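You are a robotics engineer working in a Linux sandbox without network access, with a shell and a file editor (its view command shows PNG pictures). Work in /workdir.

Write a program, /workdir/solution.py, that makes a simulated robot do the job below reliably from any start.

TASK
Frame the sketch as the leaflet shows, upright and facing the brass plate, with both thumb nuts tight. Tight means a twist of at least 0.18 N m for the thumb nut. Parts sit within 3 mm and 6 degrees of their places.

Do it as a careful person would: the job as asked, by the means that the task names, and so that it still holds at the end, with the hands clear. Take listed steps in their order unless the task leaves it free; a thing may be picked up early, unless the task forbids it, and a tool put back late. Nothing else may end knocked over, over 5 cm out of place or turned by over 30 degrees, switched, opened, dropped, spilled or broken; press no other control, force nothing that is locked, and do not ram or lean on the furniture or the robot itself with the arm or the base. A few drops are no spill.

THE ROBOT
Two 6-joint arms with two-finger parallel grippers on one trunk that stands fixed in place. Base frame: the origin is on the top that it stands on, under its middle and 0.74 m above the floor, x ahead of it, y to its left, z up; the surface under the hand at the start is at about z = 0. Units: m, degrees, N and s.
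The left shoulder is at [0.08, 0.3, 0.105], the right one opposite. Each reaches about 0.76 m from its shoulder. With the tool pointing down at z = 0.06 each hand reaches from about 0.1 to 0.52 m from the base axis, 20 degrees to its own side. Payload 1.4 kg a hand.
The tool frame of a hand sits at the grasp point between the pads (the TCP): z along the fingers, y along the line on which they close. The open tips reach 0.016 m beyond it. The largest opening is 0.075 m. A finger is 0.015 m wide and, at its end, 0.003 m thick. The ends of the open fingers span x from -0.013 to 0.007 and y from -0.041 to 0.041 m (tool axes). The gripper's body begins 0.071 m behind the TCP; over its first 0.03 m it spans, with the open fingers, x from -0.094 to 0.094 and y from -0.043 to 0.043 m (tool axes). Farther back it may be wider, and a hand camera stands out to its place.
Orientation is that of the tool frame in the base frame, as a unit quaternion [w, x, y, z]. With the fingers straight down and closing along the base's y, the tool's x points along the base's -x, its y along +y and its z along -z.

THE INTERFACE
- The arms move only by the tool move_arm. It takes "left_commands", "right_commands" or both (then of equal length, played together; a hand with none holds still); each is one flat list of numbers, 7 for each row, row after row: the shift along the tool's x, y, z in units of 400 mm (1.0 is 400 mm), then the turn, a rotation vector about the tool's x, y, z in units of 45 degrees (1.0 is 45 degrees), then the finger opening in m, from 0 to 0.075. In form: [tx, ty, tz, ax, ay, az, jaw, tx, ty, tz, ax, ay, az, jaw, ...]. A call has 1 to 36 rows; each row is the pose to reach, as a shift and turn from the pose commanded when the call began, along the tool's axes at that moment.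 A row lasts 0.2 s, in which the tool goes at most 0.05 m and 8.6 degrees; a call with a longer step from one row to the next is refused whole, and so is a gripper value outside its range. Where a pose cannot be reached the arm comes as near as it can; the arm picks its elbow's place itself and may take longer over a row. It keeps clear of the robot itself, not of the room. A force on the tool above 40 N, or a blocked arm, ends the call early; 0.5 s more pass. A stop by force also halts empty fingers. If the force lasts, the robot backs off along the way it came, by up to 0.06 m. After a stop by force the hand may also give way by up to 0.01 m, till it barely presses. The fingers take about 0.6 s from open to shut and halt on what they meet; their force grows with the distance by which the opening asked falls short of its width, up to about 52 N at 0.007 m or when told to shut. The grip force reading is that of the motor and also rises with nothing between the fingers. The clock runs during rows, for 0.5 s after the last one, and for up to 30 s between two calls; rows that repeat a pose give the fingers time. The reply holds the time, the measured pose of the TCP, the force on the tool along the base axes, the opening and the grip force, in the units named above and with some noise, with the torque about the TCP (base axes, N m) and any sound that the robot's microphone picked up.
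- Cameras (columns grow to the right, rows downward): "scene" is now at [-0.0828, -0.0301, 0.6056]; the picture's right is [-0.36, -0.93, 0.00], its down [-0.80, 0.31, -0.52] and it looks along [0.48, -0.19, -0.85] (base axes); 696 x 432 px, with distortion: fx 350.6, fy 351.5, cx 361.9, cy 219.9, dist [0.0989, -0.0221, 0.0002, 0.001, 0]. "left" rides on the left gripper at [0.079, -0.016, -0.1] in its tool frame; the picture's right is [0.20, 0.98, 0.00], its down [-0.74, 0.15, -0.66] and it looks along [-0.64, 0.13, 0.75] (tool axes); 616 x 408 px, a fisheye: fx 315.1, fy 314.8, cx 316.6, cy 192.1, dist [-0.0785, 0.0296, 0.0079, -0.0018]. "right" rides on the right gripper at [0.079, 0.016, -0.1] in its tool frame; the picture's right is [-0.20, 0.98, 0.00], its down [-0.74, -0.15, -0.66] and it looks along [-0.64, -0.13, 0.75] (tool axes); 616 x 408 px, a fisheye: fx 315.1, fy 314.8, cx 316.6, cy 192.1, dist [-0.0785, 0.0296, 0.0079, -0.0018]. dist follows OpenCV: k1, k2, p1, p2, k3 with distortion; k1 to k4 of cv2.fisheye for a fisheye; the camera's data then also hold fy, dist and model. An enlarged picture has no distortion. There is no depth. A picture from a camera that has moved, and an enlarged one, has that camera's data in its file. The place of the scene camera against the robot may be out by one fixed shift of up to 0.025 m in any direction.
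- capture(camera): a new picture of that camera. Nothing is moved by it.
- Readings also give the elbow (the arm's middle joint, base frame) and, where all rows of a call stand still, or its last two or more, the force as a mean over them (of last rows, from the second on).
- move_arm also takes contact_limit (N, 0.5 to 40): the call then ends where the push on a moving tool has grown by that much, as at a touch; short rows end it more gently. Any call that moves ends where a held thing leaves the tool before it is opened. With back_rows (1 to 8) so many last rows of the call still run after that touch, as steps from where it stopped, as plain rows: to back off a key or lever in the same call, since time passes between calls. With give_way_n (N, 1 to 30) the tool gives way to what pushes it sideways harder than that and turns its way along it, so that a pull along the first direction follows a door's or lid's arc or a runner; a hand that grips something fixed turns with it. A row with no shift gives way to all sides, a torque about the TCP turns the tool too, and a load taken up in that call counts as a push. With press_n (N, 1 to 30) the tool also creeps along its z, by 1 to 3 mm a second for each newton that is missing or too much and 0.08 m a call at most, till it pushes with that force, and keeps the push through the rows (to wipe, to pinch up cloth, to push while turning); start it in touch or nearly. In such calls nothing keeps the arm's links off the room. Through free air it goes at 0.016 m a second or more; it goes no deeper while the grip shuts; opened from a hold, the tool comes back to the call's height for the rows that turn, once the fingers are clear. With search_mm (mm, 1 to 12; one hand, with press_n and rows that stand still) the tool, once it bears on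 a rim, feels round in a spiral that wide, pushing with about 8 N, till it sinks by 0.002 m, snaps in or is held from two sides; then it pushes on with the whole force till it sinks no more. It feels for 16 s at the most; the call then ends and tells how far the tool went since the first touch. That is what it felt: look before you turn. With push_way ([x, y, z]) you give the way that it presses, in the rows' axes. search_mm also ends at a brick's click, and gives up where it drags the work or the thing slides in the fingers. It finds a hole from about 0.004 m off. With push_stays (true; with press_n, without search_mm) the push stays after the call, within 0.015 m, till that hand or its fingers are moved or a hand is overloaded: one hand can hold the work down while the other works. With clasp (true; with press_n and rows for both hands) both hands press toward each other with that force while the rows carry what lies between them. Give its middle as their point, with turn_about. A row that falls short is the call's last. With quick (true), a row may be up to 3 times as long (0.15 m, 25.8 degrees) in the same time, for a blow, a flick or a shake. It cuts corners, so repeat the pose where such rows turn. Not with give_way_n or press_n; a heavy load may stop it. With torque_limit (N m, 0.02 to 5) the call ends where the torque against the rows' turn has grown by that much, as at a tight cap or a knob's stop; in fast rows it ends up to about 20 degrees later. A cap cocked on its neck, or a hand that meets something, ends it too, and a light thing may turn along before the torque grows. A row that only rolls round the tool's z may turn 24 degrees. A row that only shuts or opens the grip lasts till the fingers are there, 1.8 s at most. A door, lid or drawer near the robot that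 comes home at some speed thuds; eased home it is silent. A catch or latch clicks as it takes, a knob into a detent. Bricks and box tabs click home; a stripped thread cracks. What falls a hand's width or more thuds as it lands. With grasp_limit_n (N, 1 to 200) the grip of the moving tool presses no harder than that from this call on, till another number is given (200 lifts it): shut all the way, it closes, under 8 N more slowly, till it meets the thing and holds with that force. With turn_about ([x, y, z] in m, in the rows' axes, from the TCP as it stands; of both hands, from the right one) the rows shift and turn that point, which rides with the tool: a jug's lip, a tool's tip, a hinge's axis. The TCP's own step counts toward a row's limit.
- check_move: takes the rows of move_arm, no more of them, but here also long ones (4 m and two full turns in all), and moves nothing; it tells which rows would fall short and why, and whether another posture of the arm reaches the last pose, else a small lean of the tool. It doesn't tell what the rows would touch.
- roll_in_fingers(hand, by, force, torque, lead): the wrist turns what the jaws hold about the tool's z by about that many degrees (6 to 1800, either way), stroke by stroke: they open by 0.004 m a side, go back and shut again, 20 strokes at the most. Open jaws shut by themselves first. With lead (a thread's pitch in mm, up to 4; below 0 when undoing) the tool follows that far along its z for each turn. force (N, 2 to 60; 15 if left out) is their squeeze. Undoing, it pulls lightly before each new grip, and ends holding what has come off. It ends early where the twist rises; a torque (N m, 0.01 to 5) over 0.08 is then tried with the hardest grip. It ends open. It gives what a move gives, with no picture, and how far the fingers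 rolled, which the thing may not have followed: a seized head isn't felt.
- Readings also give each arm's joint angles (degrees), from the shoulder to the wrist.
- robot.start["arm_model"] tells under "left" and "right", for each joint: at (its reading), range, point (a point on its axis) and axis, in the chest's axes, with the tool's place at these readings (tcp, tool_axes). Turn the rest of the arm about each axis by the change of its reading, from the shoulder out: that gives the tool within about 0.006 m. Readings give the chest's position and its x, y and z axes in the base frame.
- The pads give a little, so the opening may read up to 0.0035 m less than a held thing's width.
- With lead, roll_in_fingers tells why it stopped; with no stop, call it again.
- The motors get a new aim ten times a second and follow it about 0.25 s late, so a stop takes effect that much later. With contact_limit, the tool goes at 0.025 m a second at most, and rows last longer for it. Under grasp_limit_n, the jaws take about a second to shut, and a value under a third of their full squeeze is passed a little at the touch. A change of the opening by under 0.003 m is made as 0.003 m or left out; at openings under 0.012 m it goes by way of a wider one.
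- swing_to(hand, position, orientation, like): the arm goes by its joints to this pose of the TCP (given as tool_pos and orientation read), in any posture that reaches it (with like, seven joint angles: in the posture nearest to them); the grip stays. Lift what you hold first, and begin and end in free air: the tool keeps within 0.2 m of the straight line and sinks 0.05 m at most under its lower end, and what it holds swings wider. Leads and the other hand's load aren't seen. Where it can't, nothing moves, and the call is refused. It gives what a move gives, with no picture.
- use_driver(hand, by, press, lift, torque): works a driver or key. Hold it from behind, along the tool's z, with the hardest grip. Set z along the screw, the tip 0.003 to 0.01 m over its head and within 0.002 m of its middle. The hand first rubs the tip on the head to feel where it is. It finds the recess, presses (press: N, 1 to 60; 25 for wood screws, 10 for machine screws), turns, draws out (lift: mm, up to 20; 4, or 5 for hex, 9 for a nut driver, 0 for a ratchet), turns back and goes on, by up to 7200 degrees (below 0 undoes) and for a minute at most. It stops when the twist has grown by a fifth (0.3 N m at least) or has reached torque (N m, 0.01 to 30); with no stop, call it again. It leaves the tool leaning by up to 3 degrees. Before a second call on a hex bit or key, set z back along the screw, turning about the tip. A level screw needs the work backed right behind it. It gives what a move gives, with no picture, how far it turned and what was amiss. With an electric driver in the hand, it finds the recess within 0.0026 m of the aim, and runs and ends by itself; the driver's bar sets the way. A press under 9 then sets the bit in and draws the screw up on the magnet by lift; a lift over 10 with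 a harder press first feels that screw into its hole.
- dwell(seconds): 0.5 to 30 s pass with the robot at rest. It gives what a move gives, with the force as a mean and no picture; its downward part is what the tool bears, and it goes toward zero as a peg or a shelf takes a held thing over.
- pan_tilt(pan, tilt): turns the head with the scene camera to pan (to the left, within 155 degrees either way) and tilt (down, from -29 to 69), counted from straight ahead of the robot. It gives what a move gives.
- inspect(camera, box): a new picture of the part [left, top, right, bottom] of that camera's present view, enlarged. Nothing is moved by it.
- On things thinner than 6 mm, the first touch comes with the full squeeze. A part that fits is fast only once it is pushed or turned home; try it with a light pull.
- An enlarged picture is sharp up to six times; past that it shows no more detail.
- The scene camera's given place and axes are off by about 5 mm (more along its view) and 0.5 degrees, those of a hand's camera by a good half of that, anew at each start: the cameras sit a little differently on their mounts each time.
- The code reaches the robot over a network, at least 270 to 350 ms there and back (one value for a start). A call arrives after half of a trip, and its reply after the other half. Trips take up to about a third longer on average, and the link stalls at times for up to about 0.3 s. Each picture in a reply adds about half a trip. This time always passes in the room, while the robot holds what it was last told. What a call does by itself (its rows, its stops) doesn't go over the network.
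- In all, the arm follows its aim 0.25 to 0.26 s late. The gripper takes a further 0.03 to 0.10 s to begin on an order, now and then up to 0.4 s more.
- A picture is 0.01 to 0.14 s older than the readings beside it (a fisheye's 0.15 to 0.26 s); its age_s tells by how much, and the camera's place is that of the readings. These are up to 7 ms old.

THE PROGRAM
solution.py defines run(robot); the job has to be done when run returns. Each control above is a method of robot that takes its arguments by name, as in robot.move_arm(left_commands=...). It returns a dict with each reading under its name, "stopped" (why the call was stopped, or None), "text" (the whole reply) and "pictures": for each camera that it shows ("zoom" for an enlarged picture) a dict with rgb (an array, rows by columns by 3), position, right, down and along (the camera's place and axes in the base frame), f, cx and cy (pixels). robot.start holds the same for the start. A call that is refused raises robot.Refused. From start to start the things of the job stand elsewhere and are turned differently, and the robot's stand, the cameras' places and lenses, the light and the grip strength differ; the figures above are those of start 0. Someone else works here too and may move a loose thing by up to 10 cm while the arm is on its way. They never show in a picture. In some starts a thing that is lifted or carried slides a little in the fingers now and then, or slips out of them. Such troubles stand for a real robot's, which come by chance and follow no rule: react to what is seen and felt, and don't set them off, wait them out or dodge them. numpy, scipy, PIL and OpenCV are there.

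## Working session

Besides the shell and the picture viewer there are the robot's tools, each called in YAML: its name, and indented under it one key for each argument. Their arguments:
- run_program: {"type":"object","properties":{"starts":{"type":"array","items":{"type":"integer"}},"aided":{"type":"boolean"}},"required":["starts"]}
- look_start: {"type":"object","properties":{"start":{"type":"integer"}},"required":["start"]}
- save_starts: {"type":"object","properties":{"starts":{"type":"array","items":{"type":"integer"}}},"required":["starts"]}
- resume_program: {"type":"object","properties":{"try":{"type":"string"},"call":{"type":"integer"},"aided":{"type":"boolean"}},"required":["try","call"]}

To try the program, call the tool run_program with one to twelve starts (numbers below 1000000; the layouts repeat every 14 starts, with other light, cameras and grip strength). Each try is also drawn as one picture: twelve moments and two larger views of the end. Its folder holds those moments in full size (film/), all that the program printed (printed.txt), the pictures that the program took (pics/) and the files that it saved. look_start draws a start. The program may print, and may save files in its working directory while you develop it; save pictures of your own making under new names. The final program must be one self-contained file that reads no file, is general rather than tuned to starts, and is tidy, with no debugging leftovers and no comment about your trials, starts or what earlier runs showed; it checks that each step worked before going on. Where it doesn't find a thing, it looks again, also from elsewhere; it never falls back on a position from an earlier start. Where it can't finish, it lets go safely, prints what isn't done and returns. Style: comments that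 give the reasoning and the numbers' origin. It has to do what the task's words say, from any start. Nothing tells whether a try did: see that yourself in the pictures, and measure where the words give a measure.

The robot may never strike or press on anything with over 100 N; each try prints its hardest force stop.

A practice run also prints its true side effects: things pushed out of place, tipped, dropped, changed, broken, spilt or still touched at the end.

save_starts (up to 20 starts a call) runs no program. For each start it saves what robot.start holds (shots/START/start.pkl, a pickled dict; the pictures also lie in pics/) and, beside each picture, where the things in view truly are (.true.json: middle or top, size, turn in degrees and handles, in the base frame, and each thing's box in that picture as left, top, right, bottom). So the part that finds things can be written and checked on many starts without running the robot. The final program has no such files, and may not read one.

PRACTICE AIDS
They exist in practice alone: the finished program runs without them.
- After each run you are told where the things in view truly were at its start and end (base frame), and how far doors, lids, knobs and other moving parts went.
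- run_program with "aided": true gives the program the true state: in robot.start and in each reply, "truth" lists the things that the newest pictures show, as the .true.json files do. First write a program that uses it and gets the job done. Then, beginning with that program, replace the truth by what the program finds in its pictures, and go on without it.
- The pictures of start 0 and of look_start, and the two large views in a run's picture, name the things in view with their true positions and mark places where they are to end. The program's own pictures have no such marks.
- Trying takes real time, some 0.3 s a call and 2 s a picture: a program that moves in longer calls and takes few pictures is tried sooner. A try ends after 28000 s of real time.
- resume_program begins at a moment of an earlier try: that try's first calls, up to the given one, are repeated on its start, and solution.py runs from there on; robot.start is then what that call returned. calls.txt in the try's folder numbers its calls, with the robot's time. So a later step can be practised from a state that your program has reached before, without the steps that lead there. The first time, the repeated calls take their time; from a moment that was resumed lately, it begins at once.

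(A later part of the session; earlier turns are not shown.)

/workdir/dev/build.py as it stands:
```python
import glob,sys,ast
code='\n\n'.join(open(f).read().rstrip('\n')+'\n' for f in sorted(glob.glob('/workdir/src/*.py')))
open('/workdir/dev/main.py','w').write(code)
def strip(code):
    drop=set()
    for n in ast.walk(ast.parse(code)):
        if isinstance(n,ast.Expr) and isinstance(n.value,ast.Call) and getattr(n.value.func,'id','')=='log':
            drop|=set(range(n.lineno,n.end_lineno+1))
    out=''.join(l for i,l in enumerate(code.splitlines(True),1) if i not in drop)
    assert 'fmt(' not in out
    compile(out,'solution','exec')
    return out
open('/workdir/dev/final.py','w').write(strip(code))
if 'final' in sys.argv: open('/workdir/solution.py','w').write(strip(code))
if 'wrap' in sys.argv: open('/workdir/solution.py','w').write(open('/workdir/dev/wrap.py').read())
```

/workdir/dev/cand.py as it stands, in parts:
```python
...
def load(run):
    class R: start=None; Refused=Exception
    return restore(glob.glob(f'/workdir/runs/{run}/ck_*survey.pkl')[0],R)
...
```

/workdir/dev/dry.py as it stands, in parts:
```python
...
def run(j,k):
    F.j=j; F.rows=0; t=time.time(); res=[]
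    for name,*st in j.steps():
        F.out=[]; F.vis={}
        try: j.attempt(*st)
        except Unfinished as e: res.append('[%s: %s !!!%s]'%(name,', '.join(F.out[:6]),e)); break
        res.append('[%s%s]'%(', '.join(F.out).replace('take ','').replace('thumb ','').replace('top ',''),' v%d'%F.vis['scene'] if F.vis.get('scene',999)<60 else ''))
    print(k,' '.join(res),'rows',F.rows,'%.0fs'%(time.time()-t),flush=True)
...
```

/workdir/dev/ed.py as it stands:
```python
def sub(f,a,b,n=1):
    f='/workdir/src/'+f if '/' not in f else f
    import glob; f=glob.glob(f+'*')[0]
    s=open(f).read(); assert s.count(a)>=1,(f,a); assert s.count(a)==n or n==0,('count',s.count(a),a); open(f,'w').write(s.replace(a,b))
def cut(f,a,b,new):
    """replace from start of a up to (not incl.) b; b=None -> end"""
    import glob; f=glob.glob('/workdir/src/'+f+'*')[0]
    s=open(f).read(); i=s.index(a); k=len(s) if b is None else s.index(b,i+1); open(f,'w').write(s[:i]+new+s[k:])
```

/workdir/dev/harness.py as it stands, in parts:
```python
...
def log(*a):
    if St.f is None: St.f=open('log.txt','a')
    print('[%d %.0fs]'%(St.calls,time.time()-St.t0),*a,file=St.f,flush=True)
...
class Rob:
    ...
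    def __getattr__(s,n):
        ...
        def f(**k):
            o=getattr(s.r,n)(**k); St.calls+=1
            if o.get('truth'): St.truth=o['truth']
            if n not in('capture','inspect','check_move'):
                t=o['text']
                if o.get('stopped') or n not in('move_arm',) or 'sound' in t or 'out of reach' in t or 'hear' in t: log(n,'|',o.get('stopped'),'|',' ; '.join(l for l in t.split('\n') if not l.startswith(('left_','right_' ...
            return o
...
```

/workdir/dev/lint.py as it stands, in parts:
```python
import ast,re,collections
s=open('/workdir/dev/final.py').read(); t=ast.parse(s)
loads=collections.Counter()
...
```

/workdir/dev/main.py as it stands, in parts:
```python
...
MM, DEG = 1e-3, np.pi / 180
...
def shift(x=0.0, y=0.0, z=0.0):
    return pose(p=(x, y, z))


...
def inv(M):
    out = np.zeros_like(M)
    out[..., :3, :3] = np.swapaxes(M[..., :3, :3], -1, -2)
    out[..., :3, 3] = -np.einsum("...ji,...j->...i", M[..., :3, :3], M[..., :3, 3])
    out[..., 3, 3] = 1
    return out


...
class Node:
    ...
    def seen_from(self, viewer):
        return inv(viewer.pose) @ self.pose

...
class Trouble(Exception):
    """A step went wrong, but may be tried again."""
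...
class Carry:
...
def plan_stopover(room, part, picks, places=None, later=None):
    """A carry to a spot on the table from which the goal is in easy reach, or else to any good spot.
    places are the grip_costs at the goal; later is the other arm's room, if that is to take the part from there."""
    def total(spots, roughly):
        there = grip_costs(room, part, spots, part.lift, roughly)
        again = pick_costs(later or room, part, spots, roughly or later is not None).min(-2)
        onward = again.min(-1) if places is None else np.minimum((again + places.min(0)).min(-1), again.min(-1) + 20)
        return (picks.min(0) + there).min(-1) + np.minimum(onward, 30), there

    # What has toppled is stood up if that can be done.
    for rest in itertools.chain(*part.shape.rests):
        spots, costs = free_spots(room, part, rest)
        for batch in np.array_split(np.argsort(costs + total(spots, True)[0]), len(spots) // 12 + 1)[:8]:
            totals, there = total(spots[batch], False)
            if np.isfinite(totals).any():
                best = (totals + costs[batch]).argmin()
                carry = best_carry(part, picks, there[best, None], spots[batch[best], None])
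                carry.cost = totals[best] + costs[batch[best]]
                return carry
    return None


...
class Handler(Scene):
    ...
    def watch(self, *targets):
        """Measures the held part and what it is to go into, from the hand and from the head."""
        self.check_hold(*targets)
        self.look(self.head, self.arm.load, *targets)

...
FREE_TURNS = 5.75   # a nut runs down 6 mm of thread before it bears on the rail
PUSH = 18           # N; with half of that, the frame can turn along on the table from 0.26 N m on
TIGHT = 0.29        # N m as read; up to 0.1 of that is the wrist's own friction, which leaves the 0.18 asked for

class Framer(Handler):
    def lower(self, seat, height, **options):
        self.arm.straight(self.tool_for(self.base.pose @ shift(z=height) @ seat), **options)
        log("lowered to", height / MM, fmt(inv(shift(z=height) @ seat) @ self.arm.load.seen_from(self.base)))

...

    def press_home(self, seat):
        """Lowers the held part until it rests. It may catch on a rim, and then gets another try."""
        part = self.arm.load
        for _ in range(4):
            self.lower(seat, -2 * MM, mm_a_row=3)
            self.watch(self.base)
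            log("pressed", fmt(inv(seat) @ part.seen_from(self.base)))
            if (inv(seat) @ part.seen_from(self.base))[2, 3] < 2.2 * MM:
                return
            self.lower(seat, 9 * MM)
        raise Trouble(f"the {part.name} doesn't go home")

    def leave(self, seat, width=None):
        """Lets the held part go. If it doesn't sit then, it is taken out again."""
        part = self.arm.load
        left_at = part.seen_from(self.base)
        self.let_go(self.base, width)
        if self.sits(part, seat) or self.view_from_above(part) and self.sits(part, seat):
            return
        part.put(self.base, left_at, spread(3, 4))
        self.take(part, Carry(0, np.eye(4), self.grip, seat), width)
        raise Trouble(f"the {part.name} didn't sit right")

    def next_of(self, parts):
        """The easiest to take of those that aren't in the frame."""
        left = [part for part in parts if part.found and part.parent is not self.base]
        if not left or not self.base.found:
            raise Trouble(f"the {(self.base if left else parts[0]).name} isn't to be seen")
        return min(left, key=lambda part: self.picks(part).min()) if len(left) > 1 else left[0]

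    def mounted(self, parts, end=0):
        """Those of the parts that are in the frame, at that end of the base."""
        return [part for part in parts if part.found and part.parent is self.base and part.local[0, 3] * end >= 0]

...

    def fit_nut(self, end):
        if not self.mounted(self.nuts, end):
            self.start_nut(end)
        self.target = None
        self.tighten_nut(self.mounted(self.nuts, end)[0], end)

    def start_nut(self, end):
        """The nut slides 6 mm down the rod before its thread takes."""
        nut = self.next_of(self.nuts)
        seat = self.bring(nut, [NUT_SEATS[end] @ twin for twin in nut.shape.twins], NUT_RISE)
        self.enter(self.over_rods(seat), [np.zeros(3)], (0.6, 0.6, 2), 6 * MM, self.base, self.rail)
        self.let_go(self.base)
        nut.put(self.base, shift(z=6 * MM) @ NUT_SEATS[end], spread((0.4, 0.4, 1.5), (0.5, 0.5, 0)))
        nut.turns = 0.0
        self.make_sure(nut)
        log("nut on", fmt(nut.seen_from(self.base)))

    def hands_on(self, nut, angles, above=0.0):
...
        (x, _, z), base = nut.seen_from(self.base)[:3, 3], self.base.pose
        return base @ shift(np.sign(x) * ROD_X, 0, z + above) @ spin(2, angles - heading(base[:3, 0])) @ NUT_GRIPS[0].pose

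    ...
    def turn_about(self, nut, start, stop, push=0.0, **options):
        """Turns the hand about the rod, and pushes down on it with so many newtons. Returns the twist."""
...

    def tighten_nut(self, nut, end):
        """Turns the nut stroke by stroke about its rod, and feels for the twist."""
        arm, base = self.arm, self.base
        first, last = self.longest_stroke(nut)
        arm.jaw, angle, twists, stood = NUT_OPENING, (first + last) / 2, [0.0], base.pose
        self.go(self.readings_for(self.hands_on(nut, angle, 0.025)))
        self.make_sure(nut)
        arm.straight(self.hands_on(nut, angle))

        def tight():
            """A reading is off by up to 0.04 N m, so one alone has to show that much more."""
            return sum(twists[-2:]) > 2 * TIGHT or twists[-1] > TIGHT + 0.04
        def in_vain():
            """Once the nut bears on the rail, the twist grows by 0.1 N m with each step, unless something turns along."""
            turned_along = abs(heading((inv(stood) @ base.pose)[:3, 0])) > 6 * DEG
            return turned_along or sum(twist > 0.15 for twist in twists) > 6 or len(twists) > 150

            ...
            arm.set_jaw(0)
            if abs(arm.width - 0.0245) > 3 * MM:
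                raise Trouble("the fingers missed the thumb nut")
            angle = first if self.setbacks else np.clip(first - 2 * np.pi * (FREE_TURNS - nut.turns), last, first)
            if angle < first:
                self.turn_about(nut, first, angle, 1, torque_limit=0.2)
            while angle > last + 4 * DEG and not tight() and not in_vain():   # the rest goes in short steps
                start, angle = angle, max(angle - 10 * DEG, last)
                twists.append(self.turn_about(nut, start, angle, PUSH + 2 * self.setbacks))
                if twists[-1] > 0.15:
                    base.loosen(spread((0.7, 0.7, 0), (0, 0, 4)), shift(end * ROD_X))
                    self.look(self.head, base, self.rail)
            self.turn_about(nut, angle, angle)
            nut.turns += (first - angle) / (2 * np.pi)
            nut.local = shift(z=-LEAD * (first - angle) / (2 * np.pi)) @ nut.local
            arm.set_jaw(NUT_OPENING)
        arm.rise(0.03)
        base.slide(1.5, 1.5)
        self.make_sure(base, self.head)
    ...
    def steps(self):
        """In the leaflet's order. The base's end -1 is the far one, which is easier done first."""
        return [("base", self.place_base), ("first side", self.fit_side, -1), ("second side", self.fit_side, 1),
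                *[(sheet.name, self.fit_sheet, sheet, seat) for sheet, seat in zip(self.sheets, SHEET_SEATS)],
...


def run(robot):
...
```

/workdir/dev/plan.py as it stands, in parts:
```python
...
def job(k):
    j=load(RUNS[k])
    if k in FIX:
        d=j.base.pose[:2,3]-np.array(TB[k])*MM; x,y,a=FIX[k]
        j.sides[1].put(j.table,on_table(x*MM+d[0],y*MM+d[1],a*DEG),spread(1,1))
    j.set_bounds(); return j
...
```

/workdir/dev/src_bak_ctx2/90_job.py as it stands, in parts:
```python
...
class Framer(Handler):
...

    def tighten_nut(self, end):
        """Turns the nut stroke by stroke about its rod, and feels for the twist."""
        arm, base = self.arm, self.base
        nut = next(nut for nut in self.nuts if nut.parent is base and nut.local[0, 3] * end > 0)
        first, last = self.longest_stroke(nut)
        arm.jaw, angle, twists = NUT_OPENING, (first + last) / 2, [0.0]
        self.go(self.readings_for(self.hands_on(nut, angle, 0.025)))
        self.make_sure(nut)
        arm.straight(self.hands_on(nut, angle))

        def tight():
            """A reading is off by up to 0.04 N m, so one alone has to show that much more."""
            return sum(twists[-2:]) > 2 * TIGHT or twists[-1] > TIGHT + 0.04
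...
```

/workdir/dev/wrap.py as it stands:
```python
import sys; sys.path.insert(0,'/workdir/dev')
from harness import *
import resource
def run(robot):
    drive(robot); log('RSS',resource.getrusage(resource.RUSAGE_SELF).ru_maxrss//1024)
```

```bash
cd /workdir && grep PUSH runs/052*/log.txt
```

```text
[375 33s] PUSH 10 1.6 -0.2/6/0.02 -0.2/8/0.06 -0.2/6/0.08 -0.2/8/0.04 -0.3/8/0.06 -0.4/6/0.06 -0.2/6/0.05 -0.2/9/-0.01 -0.3/8/0.01 -0.4/6/-0.01 -0.4/10/-0.01 -0.5/8/0.01 -0.6/10/-0.01 -0.6/9/0.00 -0.6/12/0.01 -0.8/10/0.00 0.4
[399 66s] PUSH 18 1.3 -1.4/13/-0.05 -1.6/15/-0.02 -1.8/15/0.01 -1.8/14/0.02 -1.9/14/0.07 -1.9/14/0.02 -1.7/14/0.03 -1.7/15/0.02 -1.8/15/0.01 -1.8/16/-0.02 -2.1/16/0.02 -2.1/17/-0.02 -2.3/16/0.06 -2.2/17/0.03 -2.3/18/0.07 -2.6/17/0.02 -0.4
[423 100s] PUSH 24 1.0 -2.0/20/0.04 -2.2/19/0.00 -2.4/19/0.00 -2.5/20/0.02 -2.7/19/0.02 -2.9/20/0.04 -3.0/20/0.03 -2.7/21/0.02 -2.8/21/-0.02 -4.1/22/0.04 -4.2/22/0.05 -4.5/21/0.01 -4.4/21/0.03 -4.4/22/0.06 -4.9/22/0.05 -4.5/22/0.01 -0.8
```

```bash
cd /workdir && cat > /tmp/e3.py <<'EOF'
import sys; sys.path.insert(0,'/workdir/dev')
from ed import *
cut('90','''    def fit_nut(self, end):''','''    def start_nut''','')
sub('90','''        nut = self.next_of(self.nuts)
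''','''        if self.mounted(self.nuts, end):
            return
        nut = self.next_of(self.nuts)
''')
sub('90','''    def tighten_nut(self, nut, end):
        """Turns the nut stroke by stroke about its rod, and feels for the twist."""
        arm, base = self.arm, self.base
''','''    def tighten_nut(self, end):
        """Turns the nut stroke by stroke about its rod, and feels for the twist."""
        self.start_nut(end)   # in case it has come off
        arm, base, nut, self.target = self.arm, self.base, self.mounted(self.nuts, end)[0], None
''')
sub('90','''                ("top rail", self.fit_rail), ("first thumb nut", self.fit_nut, -1), ("second thumb nut", self.fit_nut, 1)]''','''                ("top rail", self.fit_rail),
                ("first thumb nut", self.start_nut, -1), ("tightening it", self.tighten_nut, -1),
                ("second thumb nut", self.start_nut, 1), ("tightening it", self.tighten_nut, 1)]''')
sub('90','''    def hands_on(self, nut, angles, above=0.0):
        """The tool's poses on a nut that is on its rod, turned to these headings."""
''','''    def hands_on(self, nut, angles, above=2 * MM):
        """The tool's poses on a nut that is on its rod, turned to these headings. The pads creep down
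        by up to 2 mm under a push, and fingertips that rubbed on the rail would feel like a tight nut."""
''')
sub('90','''PUSH = 18           # N; with half of that, the frame can turn along on the table from 0.26 N m on
''','''BEARING = 0.15      # N m as read; a nut that runs free shows under 0.1
''')
sub('90','''                twists.append(self.turn_about(nut, start, angle, PUSH + 2 * self.setbacks))
                if twists[-1] > 0.15:
''','''                # The push keeps the frame from turning along on the table: 10 N hold 0.25 N m, and 18 N hold 0.36.
                twists.append(self.turn_about(nut, start, angle, 18 + self.setbacks if twists[-1] > BEARING else 10))
                if twists[-1] > BEARING:
''')
sub('90','sum(twist > 0.15 for','sum(twist > BEARING for')
EOF
python /tmp/e3.py && python dev/build.py && python dev/lint.py; dev/f 051_start120 60 130 | grep -v "see .*True\|settled" | sed -E 's/^\[([0-9]+) [0-9]+s\] */\1 /' | head -48; cat dev/dry.py | head -60
```

```text
68 watched [-0.26  1.31 -0.36] [-0.3  1.3 -0.4] [0.2 0.1 0.2] [0.25 0.16 0.5  0.14 0.2  0.19]
71 watched [ 0.75 -0.35 -0.96] [ 0.8 -0.3 -0.9] [ 0.2  0.3 -0.1] [0.22 0.14 0.44 0.13 0.2  0.17]
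71 before [ 0.25 -0.47  3.1 ]
72 dipped [ 1.59 -0.11 -8.51] [ 1.6 -0.1 -8.4] [-0.2  1.5 -0.1]
74 seen [ 1.6  -0.04 -8.56] [ 1.6 -0.  -8.5] [-0.2  1.6 -0.2]
75 lowered to 70.0 [1.  0.2 2.5] [ 0.1 -0.5 -0.1]
77 lowered to 15.0 [1.  0.1 1.5] [ 0.  -0.1 -0.2]
79 lowered to -2.0 [ 1.2 -0.   5.1] [ 0.1 -0.2 -0.1]
81 pressed [ 1.2 -0.2  3.8] [-0.3 -0.5  0.1]
82 lowered to 9.0 [ 1.3 -0.4 -1.4] [-0.1 -0.3  0. ]
83 lowered to -2.0 [ 1.6 -0.5  5.6] [-0.1 -0.4  0. ]
85 pressed [1.1 0.1 3.6] [-0.1 -0.3  0.2]
86 lowered to 9.0 [1.3 0.3 0.8] [ 0.  -0.1  0.2]
87 lowered to -2.0 [0.7 1.9 5.5] [ 0.  -0.3  0.4]
89 pressed [1.1 0.1 3.6] [-0.1 -0.4  0.2]
90 lowered to 9.0 [1.4 0.4 1.6] [-0.  -0.3  0.1]
91 lowered to -2.0 [ 1.7 -0.3  5.7] [-0.1 -0.5  0. ]
93 pressed [1.2 0.  3.6] [-0.1 -0.4  0. ]
94 lowered to 9.0 [1.  0.  0.7] [-0.  -0.2 -0. ]
94 TROUBLE the side doesn't go home
105 on spot [ 0.3 -1.1  0.5] [-0.2 -0.   0.2]
113 asked side 0 0 0.09468819348264017
124 asked side 11 10 0.5344369045871731
124 asked side 0 0 0.09468819348264017
124 plan 1.8897470885204912 [ 0.  0. 82.] [  0. 152.   0.] None
127 down [-2.6  0.3 -0.5] [-0.1 -0.1 -0.3]
129 width 0.035 55.2
"""dry run of the whole plan: ideal arm, no pictures"""
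from plan import *
class F: w=0.0245; turned=0; rows=0; gap=1; out=[]; j=None
def play(s,path,**o):
    path=np.array(path); F.rows+=len(path)
    if len(path)>1 and range_left(path).min()<-2*DEG: F.out.append('RANGE%.0f'%(range_left(path).min()/DEG))
    if s.jaw==0 and s.load is None: F.turned+=abs(path[-1][5]-s.q[5])
    s.tool.q=path[-1].copy(); s.aim=s.q+s.trim-s.give(s.q); s.width=max(s.jaw,F.w if s.jaw==0 else 0)
    s.reply=dict(right_torque=[0,0,0.3 if F.turned>38 else 0],right_grasp_force=0,right_contact_force=0)
Arm.play=play; Arm.settle=lambda s,q,joints=6:play(s,[q]*36)
Arm.would_reach=lambda s,poses,jaw:Room(F.j,{},-0.004).clearance(s.tool.readings_for(np.array(poses)),jaw,table=1).min()>0
def look(s,cam,part,*o):
    n=len(s.in_view(cam,part))
    if part is s.arm.load: F.vis[cam.name]=min(F.vis.get(cam.name,1e9),n)
    return True if n>=25 else None
Scene.confirm=lambda *a:True
Scene.look=look; Handler.take_stock=lambda s:None
_take=Handler.take
def take(s,part,carry):
    F.w=carry.grip.width; F.out.append('take %s c%.1f l%.0f'%(part.name,carry.cost,np.arctan2(carry.grip.pose[0,2],-carry.grip.pose[2,2])/DEG)); _take(s,part,carry)
Handler.take=take
_sd=Handler.set_down
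def sd(s,goal): F.out.append('down '+polar(s,goal)+' up%.0f'%goal[2,2]); _sd(s,goal)
Handler.set_down=sd
def lg(*a):
    if a[0]=='stroke': F.out.append('stroke %.0f'%a[1]); F.turned=0; F.w=.0245
    if a[0]=='TROUBLE': F.out.append('TROUBLE '+str(a[1]))
main.log=lg; main.print=lambda *a:None
def run(j,k):
    F.j=j; F.rows=0; t=time.time(); res=[]
    for name,*st in j.steps():
        F.out=[]; F.vis={}
        try: j.attempt(*st)
        except Unfinished as e: res.append('[%s: %s !!!%s]'%(name,', '.join(F.out[:6]),e)); break
        res.append('[%s%s]'%(', '.join(F.out).replace('take ','').replace('thumb ','').replace('top ',''),' v%d'%F.vis['scene'] if F.vis.get('scene',999)<60 else ''))
    print(k,' '.join(res),'rows',F.rows,'%.0fs'%(time.time()-t),flush=True)
if __name__=='__main__':
  for k in map(int,sys.argv[1:]):
    try: run(job(k),k)
    except Exception: print(k,F.out,traceback.format_exc()[-700:])
```

```bash
cd /workdir && cat > /tmp/e4.py <<'EOF'
import sys; sys.path.insert(0,'/workdir/dev')
from ed import *
cut('90','''    def press_home''','''    def leave''','''    def press_home(self, seat):
        """Lowers the held part until it rests. If it catches on a rim, the next try leans the other way."""
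        part, aim = self.arm.load, seat
        for _ in range(4):
            self.lower(aim, -2 * MM, mm_a_row=3)
            self.watch(self.base)
            log("pressed", fmt(inv(seat) @ part.seen_from(self.base)))
            miss = part.seen_from(self.base)[:3, 3] - seat[:3, 3]
            if miss[2] < 2.2 * MM:
                return
            aim = shift(*np.clip(-1.5 * miss[:2], -2 * MM, 2 * MM)) @ aim
            self.lower(aim, 9 * MM)
        raise Trouble(f"the {part.name} doesn't go home")

''')
EOF
python /tmp/e4.py && python dev/build.py; cat > dev/mem.py <<'EOF'
from dry import *
import tracemalloc,functools
tracemalloc.start(); peaks={}
def wrap(owner,name):
    f=getattr(owner,name)
    def g(*a,**k):
        base=tracemalloc.get_traced_memory()[0]; tracemalloc.reset_peak(); r=f(*a,**k)
        p=(tracemalloc.get_traced_memory()[1]-base)>>20
        if p>peaks.get(name,(0,))[0]: peaks[name]=(p,[getattr(x,'shape',None) for x in a if isinstance(x,np.ndarray)],sys._getframe(1).f_code.co_name,sys._getframe(2).f_code.co_name)
        return r
    setattr(owner,name,g)
wrap(Room,'clearance'); wrap(Tool,'readings_for'); wrap(main,'in_the_way'); wrap(main,'free_spots')
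for k in map(int,sys.argv[1:]): run(job(k),k)
print(peaks)
EOF
cd dev && time python mem.py 9 4 2>&1 | cut -c1-400
```

```text
9 [side c2.6 l0, down r340 az-32 turn330 up1, base c4.4 l0, down r305 az66 turn168 up1] [side c2.4 l-0, down r270 az-48 turn60 up1, side c1.0 l28] [side c1.1 l0, down r305 az-40 turn210 up1, side c0.1 l-28] [sketch c3.9 l-28] [mount c2.5 l-28] [pane c0.4 l-28] [rail c0.9 l10] [nut c2.6 l15] [stroke 130] [nut c2.6 l15 v4] [stroke 165] rows 4281 55s
4 [base c1.6 l0, down r290 az66 turn204 up1] [side c2.7 l0, down r270 az24 turn330 up1, side c0.9 l28] [side c5.3 l14, down r270 az-64 turn270 up1, side c1.9 l-28] [sketch c4.7 l-21] [mount c4.4 l-21] [pane c3.5 l-21] [rail c0.9 l-10] [nut c2.6 l15 v19] [stroke 150] [nut c2.6 l15 v0] [stroke 170] rows 4153 44s
{'in_the_way': (3, [(529, 4, 4)], 'plan_site', 'place_base'), 'clearance': (54, [(2, 1108, 6), (1108,)], 'grip_costs', 'total'), 'readings_for': (497, [(2, 360, 2, 192, 4, 4)], 'grip_costs', 'pick_costs'), 'free_spots': (5, [(4, 4)], 'plan_stopover', 'put_aside')}
real	1m40.045s
user	1m52.004s
sys	0m2.580s
```

```bash
cd /workdir && cat > /tmp/e5.py <<'EOF'
import sys; sys.path.insert(0,'/workdir/dev')
from ed import *
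sub('70','''        for batch in np.array_split(np.argsort(costs + total(spots, True)[0]), len(spots) // 12 + 1)[:8]:
''','''        rough = np.concatenate([total(some, True)[0] for some in np.array_split(spots, len(spots) // 30 + 1)])
        for batch in np.array_split(np.argsort(costs + rough), len(spots) // 12 + 1)[:8]:
''')
sub('/workdir/dev/harness.py',"log(n,'|',o.get('stopped'),'|',","log(n,'|',str(o.get('stopped'))[:70],o['right_tool_pos'],'|',")
EOF
python /tmp/e5.py && python dev/build.py wrap && cd dev && python mem.py 9 2>&1 | tail -1 | cut -c1-400; cd ..; python - <<'EOF'
import json,glob
for c in (610,612,615,619,620,651,654,655):
    for f in glob.glob('/workdir/runs/051_start117/pics/%03d_*.json'%c): d=json.load(open(f)); print(f[-18:],d.get('position'))
EOF
ls runs/051_start117/pics | wc -l; ls runs/051_start117/pics | tail -3; sed -n 610,622p runs/051_start117/calls.txt | tr '\n' ';';  sed -n 650,660p runs/051_start117/calls.txt | tr '\n' ';'; cat runs/051_start117/printed.txt | head
```

```text
{'in_the_way': (3, [(529, 4, 4)], 'plan_site', 'place_base'), 'clearance': (50, [(2, 1027, 6), (1027,)], 'grip_costs', 'total'), 'readings_for': (69, [(2, 89, 12, 18, 4, 4)], 'grip_costs', 'building_costs'), 'free_spots': (5, [(4, 4)], 'plan_stopover', 'put_aside')}
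520
977_zoom.png
980_zoom.json
980_zoom.png
610 1318.2 s inspect;611 1322.2 s move_arm;612 1322.6 s inspect;613 1324.8 s move_arm;614 1328.2 s move_arm;615 1328.6 s inspect;616 1336.0 s move_arm;617 1337.8 s move_arm;618 1340.7 s move_arm;619 1341.1 s inspect;620 1341.7 s inspect;621 1343.3 s move_arm;622 1351.5 s move_arm;650 1412.5 s move_arm;651 1412.8 s inspect;652 1415.0 s move_arm;653 1418.6 s move_arm;654 1419.0 s inspect;655 1428.2 s move_arm;656 1431.2 s move_arm;657 1433.0 s move_arm;658 1436.3 s move_arm;659 1436.7 s inspect;660 1437.3 s inspect;
```

run_program:
  starts: [122,123,124,125,126,127,128,129,130,131]
  aided: true

```text
start 122: the program ran to its end; ended at 1491 s after 671 calls; force stops 0; side effects: none; picture: runs/053_start122/film.png
truly, at the start (base frame, m): frame base middle [0.159, -0.002, 0.073], turned -68.0 degrees; frame side middle [0.129, -0.394, 0.051], turned 55.0 degrees; frame side middle [0.179, -0.459, 0.051], turned -10.0 degrees; ball and cone sketch middle [0.403, -0.247, 0.053], turned -85.0 degrees; window mount middle [0.368, -0.25, 0.053], turned -85.0 degrees; acrylic pane middle [0.328, -0.253, 0.053], turned -85.0 degrees; top rail middle [0.292, -0.04, 0.007], turned -98.0 degrees; thumb nut middle [0.255, -0.284, 0.009], turned 93.0 degrees; thumb nut middle [0.278, -0.416, 0.009], turned 83.0 degrees; manikin chest middle [0.351, 0.26, 0.05], turned -90.0 degrees; manikin thigh middle [0.351, 0.375, 0.05], turned -90.0 degrees; sheet rack middle [0.366, -0.25, 0.012], turned -85.0 degrees; manikin forearm middle [0.281, 0.297, 0.052], turned -90.0 degrees; manikin forearm middle [0.281, 0.227, 0.052], turned -90.0 degrees; manikin shin middle [0.288, 0.375, 0.05], turned -90.0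 degrees; peg board middle [0.283, 0.3, 0.021], turned -90.0 degrees
truly, at the end (base frame, m): frame base middle [0.159, -0.001, 0.073], turned -69.0 degrees; frame side middle [0.186, -0.072, 0.067], turned -70.0 degrees; frame side middle [0.132, 0.07, 0.067], turned 111.0 degrees; ball and cone sketch middle [0.169, 0.003, 0.068], turned -69.0 degrees; window mount middle [0.159, -0.001, 0.068], turned -69.0 degrees; acrylic pane middle [0.149, -0.005, 0.068], turned -69.0 degrees; top rail middle [0.159, -0.001, 0.125], turned -69.0 degrees; thumb nut middle [0.187, -0.075, 0.141], turned -169.0 degrees; thumb nut middle [0.13, 0.073, 0.141], turned 174.0 degrees; manikin chest middle [0.351, 0.26, 0.05], turned -90.0 degrees; manikin thigh middle [0.351, 0.375, 0.05], turned -90.0 degrees; manikin forearm middle [0.281, 0.297, 0.052], turned -90.0 degrees; manikin shin middle [0.288, 0.375, 0.05], turned -90.0 degrees; manikin forearm middle [0.281, 0.227, 0.052], turned -90.0 degrees; peg board middle [0.283, 0.3, 0.021], turned -90.0 degrees; manikin upper arm middle [0.213, 0.263, 0.033], turned -90.0 degrees

start 123: the program ran to its end; ended at 1645 s after 848 calls; force stops 0; side effects: none; picture: runs/053_start123/film.png
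truly, at the start (base frame, m): frame base middle [0.376, -0.448, 0.073], turned -99.0 degrees; frame side middle [0.249, -0.407, 0.051], turned 87.0 degrees; frame side middle [0.171, -0.445, 0.051], turned 64.0 degrees; ball and cone sketch middle [0.415, -0.197, 0.053], turned -107.0 degrees; window mount middle [0.382, -0.186, 0.053], turned -107.0 degrees; acrylic pane middle [0.344, -0.175, 0.053], turned -107.0 degrees; top rail middle [0.131, -0.124, 0.007], turned 21.0 degrees; thumb nut middle [0.216, -0.243, 0.009], turned 114.0 degrees; thumb nut middle [0.27, -0.493, 0.009], turned 30.0 degrees; manikin thigh middle [0.351, 0.325, 0.05], turned -90.0 degrees; manikin chest middle [0.351, 0.21, 0.05], turned -90.0 degrees; manikin shin middle [0.288, 0.325, 0.05], turned -90.0 degrees; manikin forearm middle [0.281, 0.247, 0.052], turned -90.0 degrees; peg board middle [0.283, 0.25, 0.021], turned -90.0 degrees; manikin forearm middle [0.281, 0.177, 0.052], turned -90.0 degrees; manikin upper arm middle [0.213, 0.213, 0.033], turned -90.0 degrees
truly, at the end (base frame, m): frame base middle [0.255, -0.087, 0.073], turned -107.0 degrees; frame side middle [0.277, -0.015, 0.067], turned 74.0 degrees; frame side middle [0.233, -0.16, 0.067], turned -108.0 degrees; ball and cone sketch middle [0.266, -0.091, 0.068], turned -107.0 degrees; window mount middle [0.255, -0.088, 0.068], turned -107.0 degrees; acrylic pane middle [0.245, -0.084, 0.068], turned -107.0 degrees; top rail middle [0.255, -0.087, 0.125], turned 73.0 degrees; thumb nut middle [0.232, -0.163, 0.141], turned -178.0 degrees; thumb nut middle [0.278, -0.012, 0.141], turned 117.0 degrees; manikin thigh middle [0.351, 0.325, 0.05], turned -90.0 degrees; manikin chest middle [0.351, 0.21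, 0.05], turned -90.0 degrees; manikin shin middle [0.288, 0.325, 0.05], turned -90.0 degrees; manikin forearm middle [0.281, 0.247, 0.052], turned -90.0 degrees; peg board middle [0.283, 0.25, 0.021], turned -90.0 degrees; manikin forearm middle [0.281, 0.177, 0.052], turned -90.0 degrees; manikin upper arm middle [0.213, 0.213, 0.033], turned -90.0 degrees

start 124: the program ran to its end; ended at 1651 s after 698 calls; force stops 0; side effects: none; picture: runs/053_start124/film.png
truly, at the start (base frame, m): frame base middle [0.201, -0.204, 0.073], turned -89.0 degrees; frame side middle [0.221, -0.051, 0.051], turned 113.0 degrees; frame side middle [0.108, -0.141, 0.051], turned -176.0 degrees; ball and cone sketch middle [0.377, -0.148, 0.053], turned -93.0 degrees; window mount middle [0.337, -0.147, 0.053], turned -93.0 degrees; acrylic pane middle [0.297, -0.145, 0.053], turned -93.0 degrees; top rail middle [0.168, 0.085, 0.007], turned 21.0 degrees; thumb nut middle [0.356, -0.273, 0.009], turned -49.0 degrees; thumb nut middle [0.26, -0.418, 0.009], turned 142.0 degrees; manikin chest middle [0.301, 0.26, 0.05], turned -90.0 degrees; manikin thigh middle [0.301, 0.375, 0.05], turned -90.0 degrees; manikin forearm middle [0.231, 0.297, 0.052], turned -90.0 degrees; manikin shin middle [0.238, 0.375, 0.05], turned -90.0 degrees; manikin forearm middle [0.231, 0.227, 0.052], turned -90.0 degrees; sheet rack middle [0.335, -0.147, 0.012], turned -93.0 degrees; peg board middle [0.233, 0.3, 0.021], turned -90.0 degrees
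truly, at the end (base frame, m): frame base middle [0.205, -0.083, 0.073], turned -89.0 degrees; frame side middle [0.204, -0.007, 0.067], turned 91.0 degrees; frame side middle [0.206, -0.159, 0.067], turned -89.0 degrees; ball and cone sketch middle [0.217, -0.083, 0.068], turned -89.0 degrees; window mount middle [0.206, -0.083, 0.068], turned -89.0 degrees; acrylic pane middle [0.194, -0.083, 0.068], turned -89.0 degrees; top rail middle [0.205, -0.084, 0.125], turned 91.0 degrees; thumb nut middle [0.204, -0.004, 0.141], turned 16.0 degrees; thumb nut middle [0.206, -0.162, 0.141], turned -124.0 degrees; manikin chest middle [0.301, 0.26, 0.05], turned -90.0 degrees; manikin thigh middle [0.301, 0.375, 0.05], turned -90.0 degrees; manikin forearm middle [0.231, 0.297, 0.052], turned -90.0 degrees; manikin shin middle [0.238, 0.375, 0.05], turned -90.0 degrees; manikin forearm middle [0.231, 0.227, 0.052], turned -90.0 degrees; peg board middle [0.233, 0.3, 0.021], turned -90.0 degrees; manikin leaflet middle [0.519, 0.49, 0.133], turned -90.0 degrees

start 125: the program ran to its end; ended at 1881 s after 824 calls; force stops 0; side effects: none; picture: runs/053_start125/film.png
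truly, at the start (base frame, m): frame base middle [0.19, -0.1, 0.073], turned -99.0 degrees; frame side middle [0.329, -0.316, 0.051], turned -21.0 degrees; frame side middle [0.389, -0.367, 0.051], turned -34.0 degrees; ball and cone sketch middle [0.384, -0.115, 0.053], turned -73.0 degrees; window mount middle [0.346, -0.126, 0.053], turned -73.0 degrees; acrylic pane middle [0.308, -0.138, 0.053], turned -73.0 degrees; top rail middle [0.247, 0.132, 0.007], turned 163.0 degrees; thumb nut middle [0.1, -0.073, 0.009], turned 51.0 degrees; thumb nut middle [0.281, -0.276, 0.009], turned 174.0 degrees; manikin chest middle [0.301, 0.36, 0.05], turned -90.0 degrees; framing leaflet middle [0.552, -0.213, 0.133], turned -88.0 degrees; manikin forearm middle [0.231, 0.327, 0.052], turned -90.0 degrees; manikin forearm middle [0.231, 0.397, 0.052], turned -90.0 degrees; sheet rack middle [0.344, -0.127, 0.012], turned -73.0 degrees; manikin thigh middle [0.301, 0.475, 0.05], turned -90.0 degrees; peg board middle [0.233, 0.4, 0.021], turned -90.0 degrees
truly, at the end (base frame, m): frame base middle [0.198, -0.04, 0.073], turned -98.0 degrees; frame side middle [0.208, 0.036, 0.067], turned 83.0 degrees; frame side middle [0.187, -0.115, 0.067], turned -98.0 degrees; ball and cone sketch middle [0.209, -0.042, 0.068], turned -98.0 degrees; window mount middle [0.198, -0.04, 0.068], turned -98.0 degrees; acrylic pane middle [0.187, -0.039, 0.068], turned -98.0 degrees; top rail middle [0.198, -0.04, 0.125], turned -98.0 degrees; thumb nut middle [0.208, 0.039, 0.141], turned 30.0 degrees; thumb nut middle [0.187, -0.118, 0.141], turned -169.0 degrees; manikin chest middle [0.301, 0.36, 0.05], turned -90.0 degrees; manikin forearm middle [0.231, 0.327, 0.052], turned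 -90.0 degrees; manikin forearm middle [0.231, 0.397, 0.052], turned -90.0 degrees; manikin thigh middle [0.301, 0.475, 0.05], turned -90.0 degrees; peg board middle [0.233, 0.4, 0.021], turned -90.0 degrees; manikin shin middle [0.238, 0.475, 0.05], turned -90.0 degrees; sheet rack middle [0.344, -0.127, 0.012], turned -73.0 degrees

start 126: the program ran to its end; ended at 1630 s after 847 calls; force stops 0; side effects: none; picture: runs/053_start126/film.png
truly, at the start (base frame, m): frame base middle [0.248, -0.14, 0.073], turned -89.0 degrees; frame side middle [0.163, -0.452, 0.051], turned -73.0 degrees; frame side middle [0.151, -0.144, 0.018], turned 126.0 degrees; ball and cone sketch middle [0.419, -0.072, 0.053], turned -84.0 degrees; window mount middle [0.379, -0.076, 0.053], turned -84.0 degrees; acrylic pane middle [0.34, -0.08, 0.053], turned -84.0 degrees; top rail middle [0.186, 0.103, 0.007], turned -9.0 degrees; thumb nut middle [0.113, -0.113, 0.009], turned -145.0 degrees; thumb nut middle [0.361, -0.305, 0.009], turned 15.0 degrees; manikin chest middle [0.351, 0.31, 0.05], turned -90.0 degrees; manikin forearm middle [0.281, 0.277, 0.052], turned -90.0 degrees; manikin forearm middle [0.281, 0.347, 0.052], turned -90.0 degrees; manikin thigh middle [0.351, 0.425, 0.05], turned -90.0 degrees; peg board middle [0.283, 0.35, 0.021], turned -90.0 degrees; manikin shin middle [0.288, 0.425, 0.05], turned -90.0 degrees; manikin upper arm middle [0.213, 0.313, 0.033], turned -90.0 degrees
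truly, at the end (base frame, m): frame base middle [0.205, -0.082, 0.073], turned -104.0 degrees; frame side middle [0.223, -0.008, 0.067], turned 77.0 degrees; frame side middle [0.187, -0.156, 0.067], turned -105.0 degrees; ball and cone sketch middle [0.216, -0.084, 0.068], turned -104.0 degrees; window mount middle [0.205, -0.082, 0.068], turned -104.0 degrees; acrylic pane middle [0.194, -0.08, 0.068], turned -104.0 degrees; top rail middle [0.204, -0.082, 0.125], turned 76.0 degrees; thumb nut middle [0.186, -0.159, 0.141], turned 138.0 degrees; thumb nut middle [0.223, -0.005, 0.141], turned -22.0 degrees; manikin chest middle [0.351, 0.31, 0.05], turned -90.0 degrees; manikin forearm middle [0.281, 0.277, 0.052], turned -90.0 degrees; manikin forearm middle [0.281, 0.347, 0.052], turned -90.0 degrees; manikin thigh middle [0.351, 0.425, 0.05], turned -90.0 degrees; peg board middle [0.283, 0.35, 0.021], turned -90.0 degrees; manikin shin middle [0.288, 0.425, 0.05], turned -90.0 degrees; manikin upper arm middle [0.213, 0.313, 0.033], turned -90.0 degrees

start 127: the program ran to its end; ended at 1715 s after 754 calls; force stops 0; side effects: none; picture: runs/053_start127/film.png
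truly, at the start (base frame, m): frame base middle [0.252, -0.126, 0.073], turned -91.0 degrees; frame side middle [0.225, -0.462, 0.051], turned -70.0 degrees; frame side middle [0.159, -0.19, 0.051], turned 119.0 degrees; ball and cone sketch middle [0.41, -0.13, 0.053], turned -90.0 degrees; window mount middle [0.37, -0.13, 0.053], turned -90.0 degrees; acrylic pane middle [0.33, -0.13, 0.053], turned -90.0 degrees; top rail middle [0.246, 0.094, 0.007], turned 103.0 degrees; thumb nut middle [0.428, -0.281, 0.009], turned -163.0 degrees; thumb nut middle [0.285, -0.401, 0.009], turned -113.0 degrees; manikin chest middle [0.351, 0.31, 0.05], turned -90.0 degrees; manikin forearm middle [0.281, 0.277, 0.052], turned -90.0 degrees; manikin forearm middle [0.281, 0.347, 0.052], turned -90.0 degrees; sheet rack middle [0.368, -0.13, 0.012], turned -90.0 degrees; manikin thigh middle [0.351, 0.425, 0.05], turned -90.0 degrees; peg board middle [0.283, 0.35, 0.021], turned -90.0 degrees; manikin shin middle [0.288, 0.425, 0.05], turned -90.0 degrees
truly, at the end (base frame, m): frame base middle [0.251, -0.125, 0.073], turned -91.0 degrees; frame side middle [0.253, -0.049, 0.067], turned 90.0 degrees; frame side middle [0.249, -0.201, 0.067], turned -93.0 degrees; ball and cone sketch middle [0.263, -0.125, 0.068], turned -91.0 degrees; window mount middle [0.251, -0.125, 0.068], turned -91.0 degrees; acrylic pane middle [0.241, -0.125, 0.068], turned -91.0 degrees; top rail middle [0.251, -0.126, 0.125], turned 88.0 degrees; thumb nut middle [0.249, -0.204, 0.141], turned -117.0 degrees; thumb nut middle [0.253, -0.046, 0.141], turned -41.0 degrees; manikin chest middle [0.351, 0.31, 0.05], turned -90.0 degrees; manikin forearm middle [0.281, 0.277, 0.052], turned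 -90.0 degrees; manikin forearm middle [0.281, 0.347, 0.052], turned -90.0 degrees; manikin thigh middle [0.351, 0.425, 0.05], turned -90.0 degrees; peg board middle [0.283, 0.35, 0.021], turned -90.0 degrees; manikin shin middle [0.288, 0.425, 0.05], turned -90.0 degrees; manikin upper arm middle [0.213, 0.313, 0.033], turned -90.0 degrees

start 128: the program ran to its end; ended at 1933 s after 954 calls; force stops 0; side effects: none; picture: runs/053_start128/film.png
truly, at the start (base frame, m): frame base middle [0.167, -0.143, 0.073], turned 97.0 degrees; frame side middle [0.201, -0.331, 0.051], turned 18.0 degrees; frame side middle [0.37, -0.305, 0.051], turned -101.0 degrees; ball and cone sketch middle [0.412, -0.08, 0.053], turned -99.0 degrees; window mount middle [0.372, -0.074, 0.053], turned -99.0 degrees; acrylic pane middle [0.333, -0.068, 0.053], turned -99.0 degrees; top rail middle [0.291, 0.148, 0.007], turned -23.0 degrees; thumb nut middle [0.332, -0.226, 0.009], turned 137.0 degrees; thumb nut middle [0.19, 0.019, 0.009], turned 31.0 degrees; manikin chest middle [0.351, 0.41, 0.05], turned -90.0 degrees; manikin forearm middle [0.281, 0.377, 0.052], turned -90.0 degrees; manikin forearm middle [0.281, 0.447, 0.052], turned -90.0 degrees; peg board middle [0.283, 0.45, 0.021], turned -90.0 degrees; manikin upper arm middle [0.213, 0.413, 0.033], turned -90.0 degrees; manikin thigh middle [0.351, 0.525, 0.05], turned -90.0 degrees; sheet rack middle [0.37, -0.074, 0.012], turned -99.0 degrees
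truly, at the end (base frame, m): frame base middle [0.175, -0.039, 0.073], turned -125.0 degrees; frame side middle [0.132, -0.101, 0.067], turned -125.0 degrees; frame side middle [0.219, 0.024, 0.067], turned 55.0 degrees; ball and cone sketch middle [0.184, -0.045, 0.068], turned -125.0 degrees; window mount middle [0.175, -0.038, 0.068], turned -125.0 degrees; acrylic pane middle [0.167, -0.032, 0.068], turned -125.0 degrees; top rail middle [0.175, -0.039, 0.125], turned 55.0 degrees; thumb nut middle [0.13, -0.104, 0.141], turned 89.0 degrees; thumb nut middle [0.22, 0.026, 0.141], turned 14.0 degrees; manikin shin middle [0.288, 0.525, 0.05], turned -90.0 degrees; manikin forearm middle [0.281, 0.447, 0.052], turned -90.0 degrees; manikin upper arm middle [0.213, 0.413, 0.033], turned -90.0 degrees; manikin forearm middle [0.281, 0.377, 0.052], turned -90.0 degrees; manikin thigh middle [0.351, 0.525, 0.05], turned -90.0 degrees; peg board middle [0.283, 0.45, 0.021], turned -90.0 degrees; manikin chest middle [0.351, 0.41, 0.05], turned -90.0 degrees

start 129: the program ran to its end; ended at 1525 s after 703 calls; force stops 0; side effects: none; picture: runs/053_start129/film.png
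truly, at the start (base frame, m): frame base middle [0.219, -0.157, 0.073], turned -75.0 degrees; frame side middle [0.429, -0.372, 0.051], turned 50.0 degrees; frame side middle [0.234, -0.317, 0.051], turned 170.0 degrees; ball and cone sketch middle [0.427, -0.152, 0.053], turned -67.0 degrees; window mount middle [0.39, -0.168, 0.053], turned -67.0 degrees; acrylic pane middle [0.354, -0.183, 0.053], turned -67.0 degrees; top rail middle [0.264, 0.085, 0.007], turned -29.0 degrees; thumb nut middle [0.289, -0.428, 0.009], turned -125.0 degrees; thumb nut middle [0.333, -0.363, 0.009], turned -154.0 degrees; manikin chest middle [0.351, 0.31, 0.05], turned -90.0 degrees; manikin forearm middle [0.281, 0.277, 0.052], turned -90.0 degrees; manikin forearm middle [0.281, 0.347, 0.052], turned -90.0 degrees; manikin thigh middle [0.351, 0.425, 0.05], turned -90.0 degrees; peg board middle [0.283, 0.35, 0.021], turned -90.0 degrees; manikin shin middle [0.288, 0.425, 0.05], turned -90.0 degrees; sheet rack middle [0.388, -0.169, 0.012], turned -67.0 degrees
truly, at the end (base frame, m): frame base middle [0.154, -0.023, 0.073], turned -120.0 degrees; frame side middle [0.192, 0.043, 0.067], turned 61.0 degrees; frame side middle [0.116, -0.088, 0.067], turned -121.0 degrees; ball and cone sketch middle [0.163, -0.029, 0.068], turned -120.0 degrees; window mount middle [0.154, -0.023, 0.068], turned -120.0 degrees; acrylic pane middle [0.144, -0.017, 0.068], turned -120.0 degrees; top rail middle [0.153, -0.023, 0.125], turned 60.0 degrees; thumb nut middle [0.193, 0.046, 0.141], turned -65.0 degrees; thumb nut middle [0.114, -0.091, 0.141], turned -102.0 degrees; manikin chest middle [0.351, 0.31, 0.05], turned -90.0 degrees; manikin forearm middle [0.281, 0.277, 0.052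], turned -90.0 degrees; manikin forearm middle [0.281, 0.347, 0.052], turned -90.0 degrees; manikin thigh middle [0.351, 0.425, 0.05], turned -90.0 degrees; peg board middle [0.283, 0.35, 0.021], turned -90.0 degrees; manikin shin middle [0.288, 0.425, 0.05], turned -90.0 degrees; manikin upper arm middle [0.213, 0.313, 0.033], turned -90.0 degrees

start 130: the program ran to its end; ended at 2086 s after 1188 calls; force stops 0; side effects: none; picture: runs/053_start130/film.png
truly, at the start (base frame, m): frame base middle [0.195, -0.215, 0.073], turned -91.0 degrees; frame side middle [0.004, -0.403, 0.051], turned -155.0 degrees; frame side middle [0.42, -0.218, 0.051], turned -141.0 degrees; ball and cone sketch middle [0.368, -0.342, 0.053], turned -89.0 degrees; window mount middle [0.328, -0.343, 0.053], turned -89.0 degrees; acrylic pane middle [0.288, -0.343, 0.053], turned -89.0 degrees; top rail middle [0.319, -0.024, 0.007], turned -65.0 degrees; thumb nut middle [0.282, -0.489, 0.009], turned 106.0 degrees; manikin thigh middle [0.351, 0.325, 0.05], turned -90.0 degrees; manikin chest middle [0.351, 0.21, 0.05], turned -90.0 degrees; manikin shin middle [0.288, 0.325, 0.05], turned -90.0 degrees; sheet rack middle [0.325, -0.343, 0.012], turned -89.0 degrees; manikin forearm middle [0.281, 0.247, 0.052], turned -90.0 degrees; peg board middle [0.283, 0.25, 0.021], turned -90.0 degrees; manikin forearm middle [0.281, 0.177, 0.052], turned -90.0 degrees; framing leaflet middle [0.589, -0.28, 0.133], turned -90.0 degrees
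truly, at the end (base frame, m): frame base middle [0.142, -0.023, 0.073], turned -118.0 degrees; frame side middle [0.106, -0.09, 0.067], turned -118.0 degrees; frame side middle [0.178, 0.045, 0.067], turned 61.0 degrees; ball and cone sketch middle [0.152, -0.028, 0.068], turned -118.0 degrees; window mount middle [0.142, -0.023, 0.068], turned -118.0 degrees; acrylic pane middle [0.132, -0.018, 0.068], turned -118.0 degrees; top rail middle [0.142, -0.021, 0.125], turned -118.0 degrees; thumb nut middle [0.18, 0.047, 0.141], turned 161.0 degrees; thumb nut middle [0.105, -0.092, 0.141], turned -45.0 degrees; manikin thigh middle [0.351, 0.325, 0.05], turned -90.0 degrees; manikin chest middle [0.351, 0.21, 0.05], turned -90.0 degrees; manikin shin middle [0.288, 0.325, 0.05], turned -90.0 degrees; manikin forearm middle [0.281, 0.247, 0.052], turned -90.0 degrees; peg board middle [0.283, 0.25, 0.021], turned -90.0 degrees; manikin forearm middle [0.281, 0.177, 0.052], turned -90.0 degrees; manikin upper arm middle [0.213, 0.213, 0.033], turned -90.0 degrees

start 131: the program ran to its end; ended at 2061 s after 1003 calls; force stops 0; side effects: none; picture: runs/053_start131/film.png
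truly, at the start (base frame, m): frame base middle [0.241, -0.283, 0.073], turned 177.0 degrees; frame side middle [0.33, -0.489, 0.051], turned 134.0 degrees; frame side middle [0.216, -0.111, 0.051], turned 35.0 degrees; ball and cone sketch middle [0.383, -0.116, 0.053], turned -81.0 degrees; window mount middle [0.343, -0.122, 0.053], turned -81.0 degrees; acrylic pane middle [0.304, -0.129, 0.053], turned -81.0 degrees; top rail middle [0.26, 0.055, 0.007], turned 3.0 degrees; thumb nut middle [0.421, -0.37, 0.009], turned 178.0 degrees; manikin chest middle [0.351, 0.31, 0.05], turned -90.0 degrees; manikin forearm middle [0.281, 0.277, 0.052], turned -90.0 degrees; manikin forearm middle [0.281, 0.347, 0.052], turned -90.0 degrees; manikin thigh middle [0.351, 0.425, 0.05], turned -90.0 degrees; peg board middle [0.283, 0.35, 0.021], turned -90.0 degrees; manikin shin middle [0.288, 0.425, 0.05], turned -90.0 degrees; manikin upper arm middle [0.213, 0.313, 0.033], turned -90.0 degrees; sheet rack middle [0.341, -0.122, 0.012], turned -81.0 degrees
truly, at the end (base frame, m): frame base middle [0.144, -0.044, 0.073], turned -131.0 degrees; frame side middle [0.095, -0.101, 0.067], turned -131.0 degrees; frame side middle [0.194, 0.014, 0.067], turned 50.0 degrees; ball and cone sketch middle [0.153, -0.051, 0.068], turned -131.0 degrees; window mount middle [0.145, -0.044, 0.068], turned -131.0 degrees; acrylic pane middle [0.136, -0.037, 0.068], turned -131.0 degrees; top rail middle [0.144, -0.043, 0.125], turned 49.0 degrees; thumb nut middle [0.093, -0.104, 0.141], turned -151.0 degrees; thumb nut middle [0.196, 0.016, 0.141], turned 122.0 degrees; manikin chest middle [0.351, 0.31, 0.05], turned -90.0 degrees; manikin forearm middle [0.281, 0.277,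 0.052], turned -90.0 degrees; manikin forearm middle [0.281, 0.347, 0.052], turned -90.0 degrees; manikin thigh middle [0.351, 0.425, 0.05], turned -90.0 degrees; peg board middle [0.283, 0.35, 0.021], turned -90.0 degrees; manikin shin middle [0.288, 0.425, 0.05], turned -90.0 degrees; manikin upper arm middle [0.213, 0.313, 0.033], turned -90.0 degrees
```

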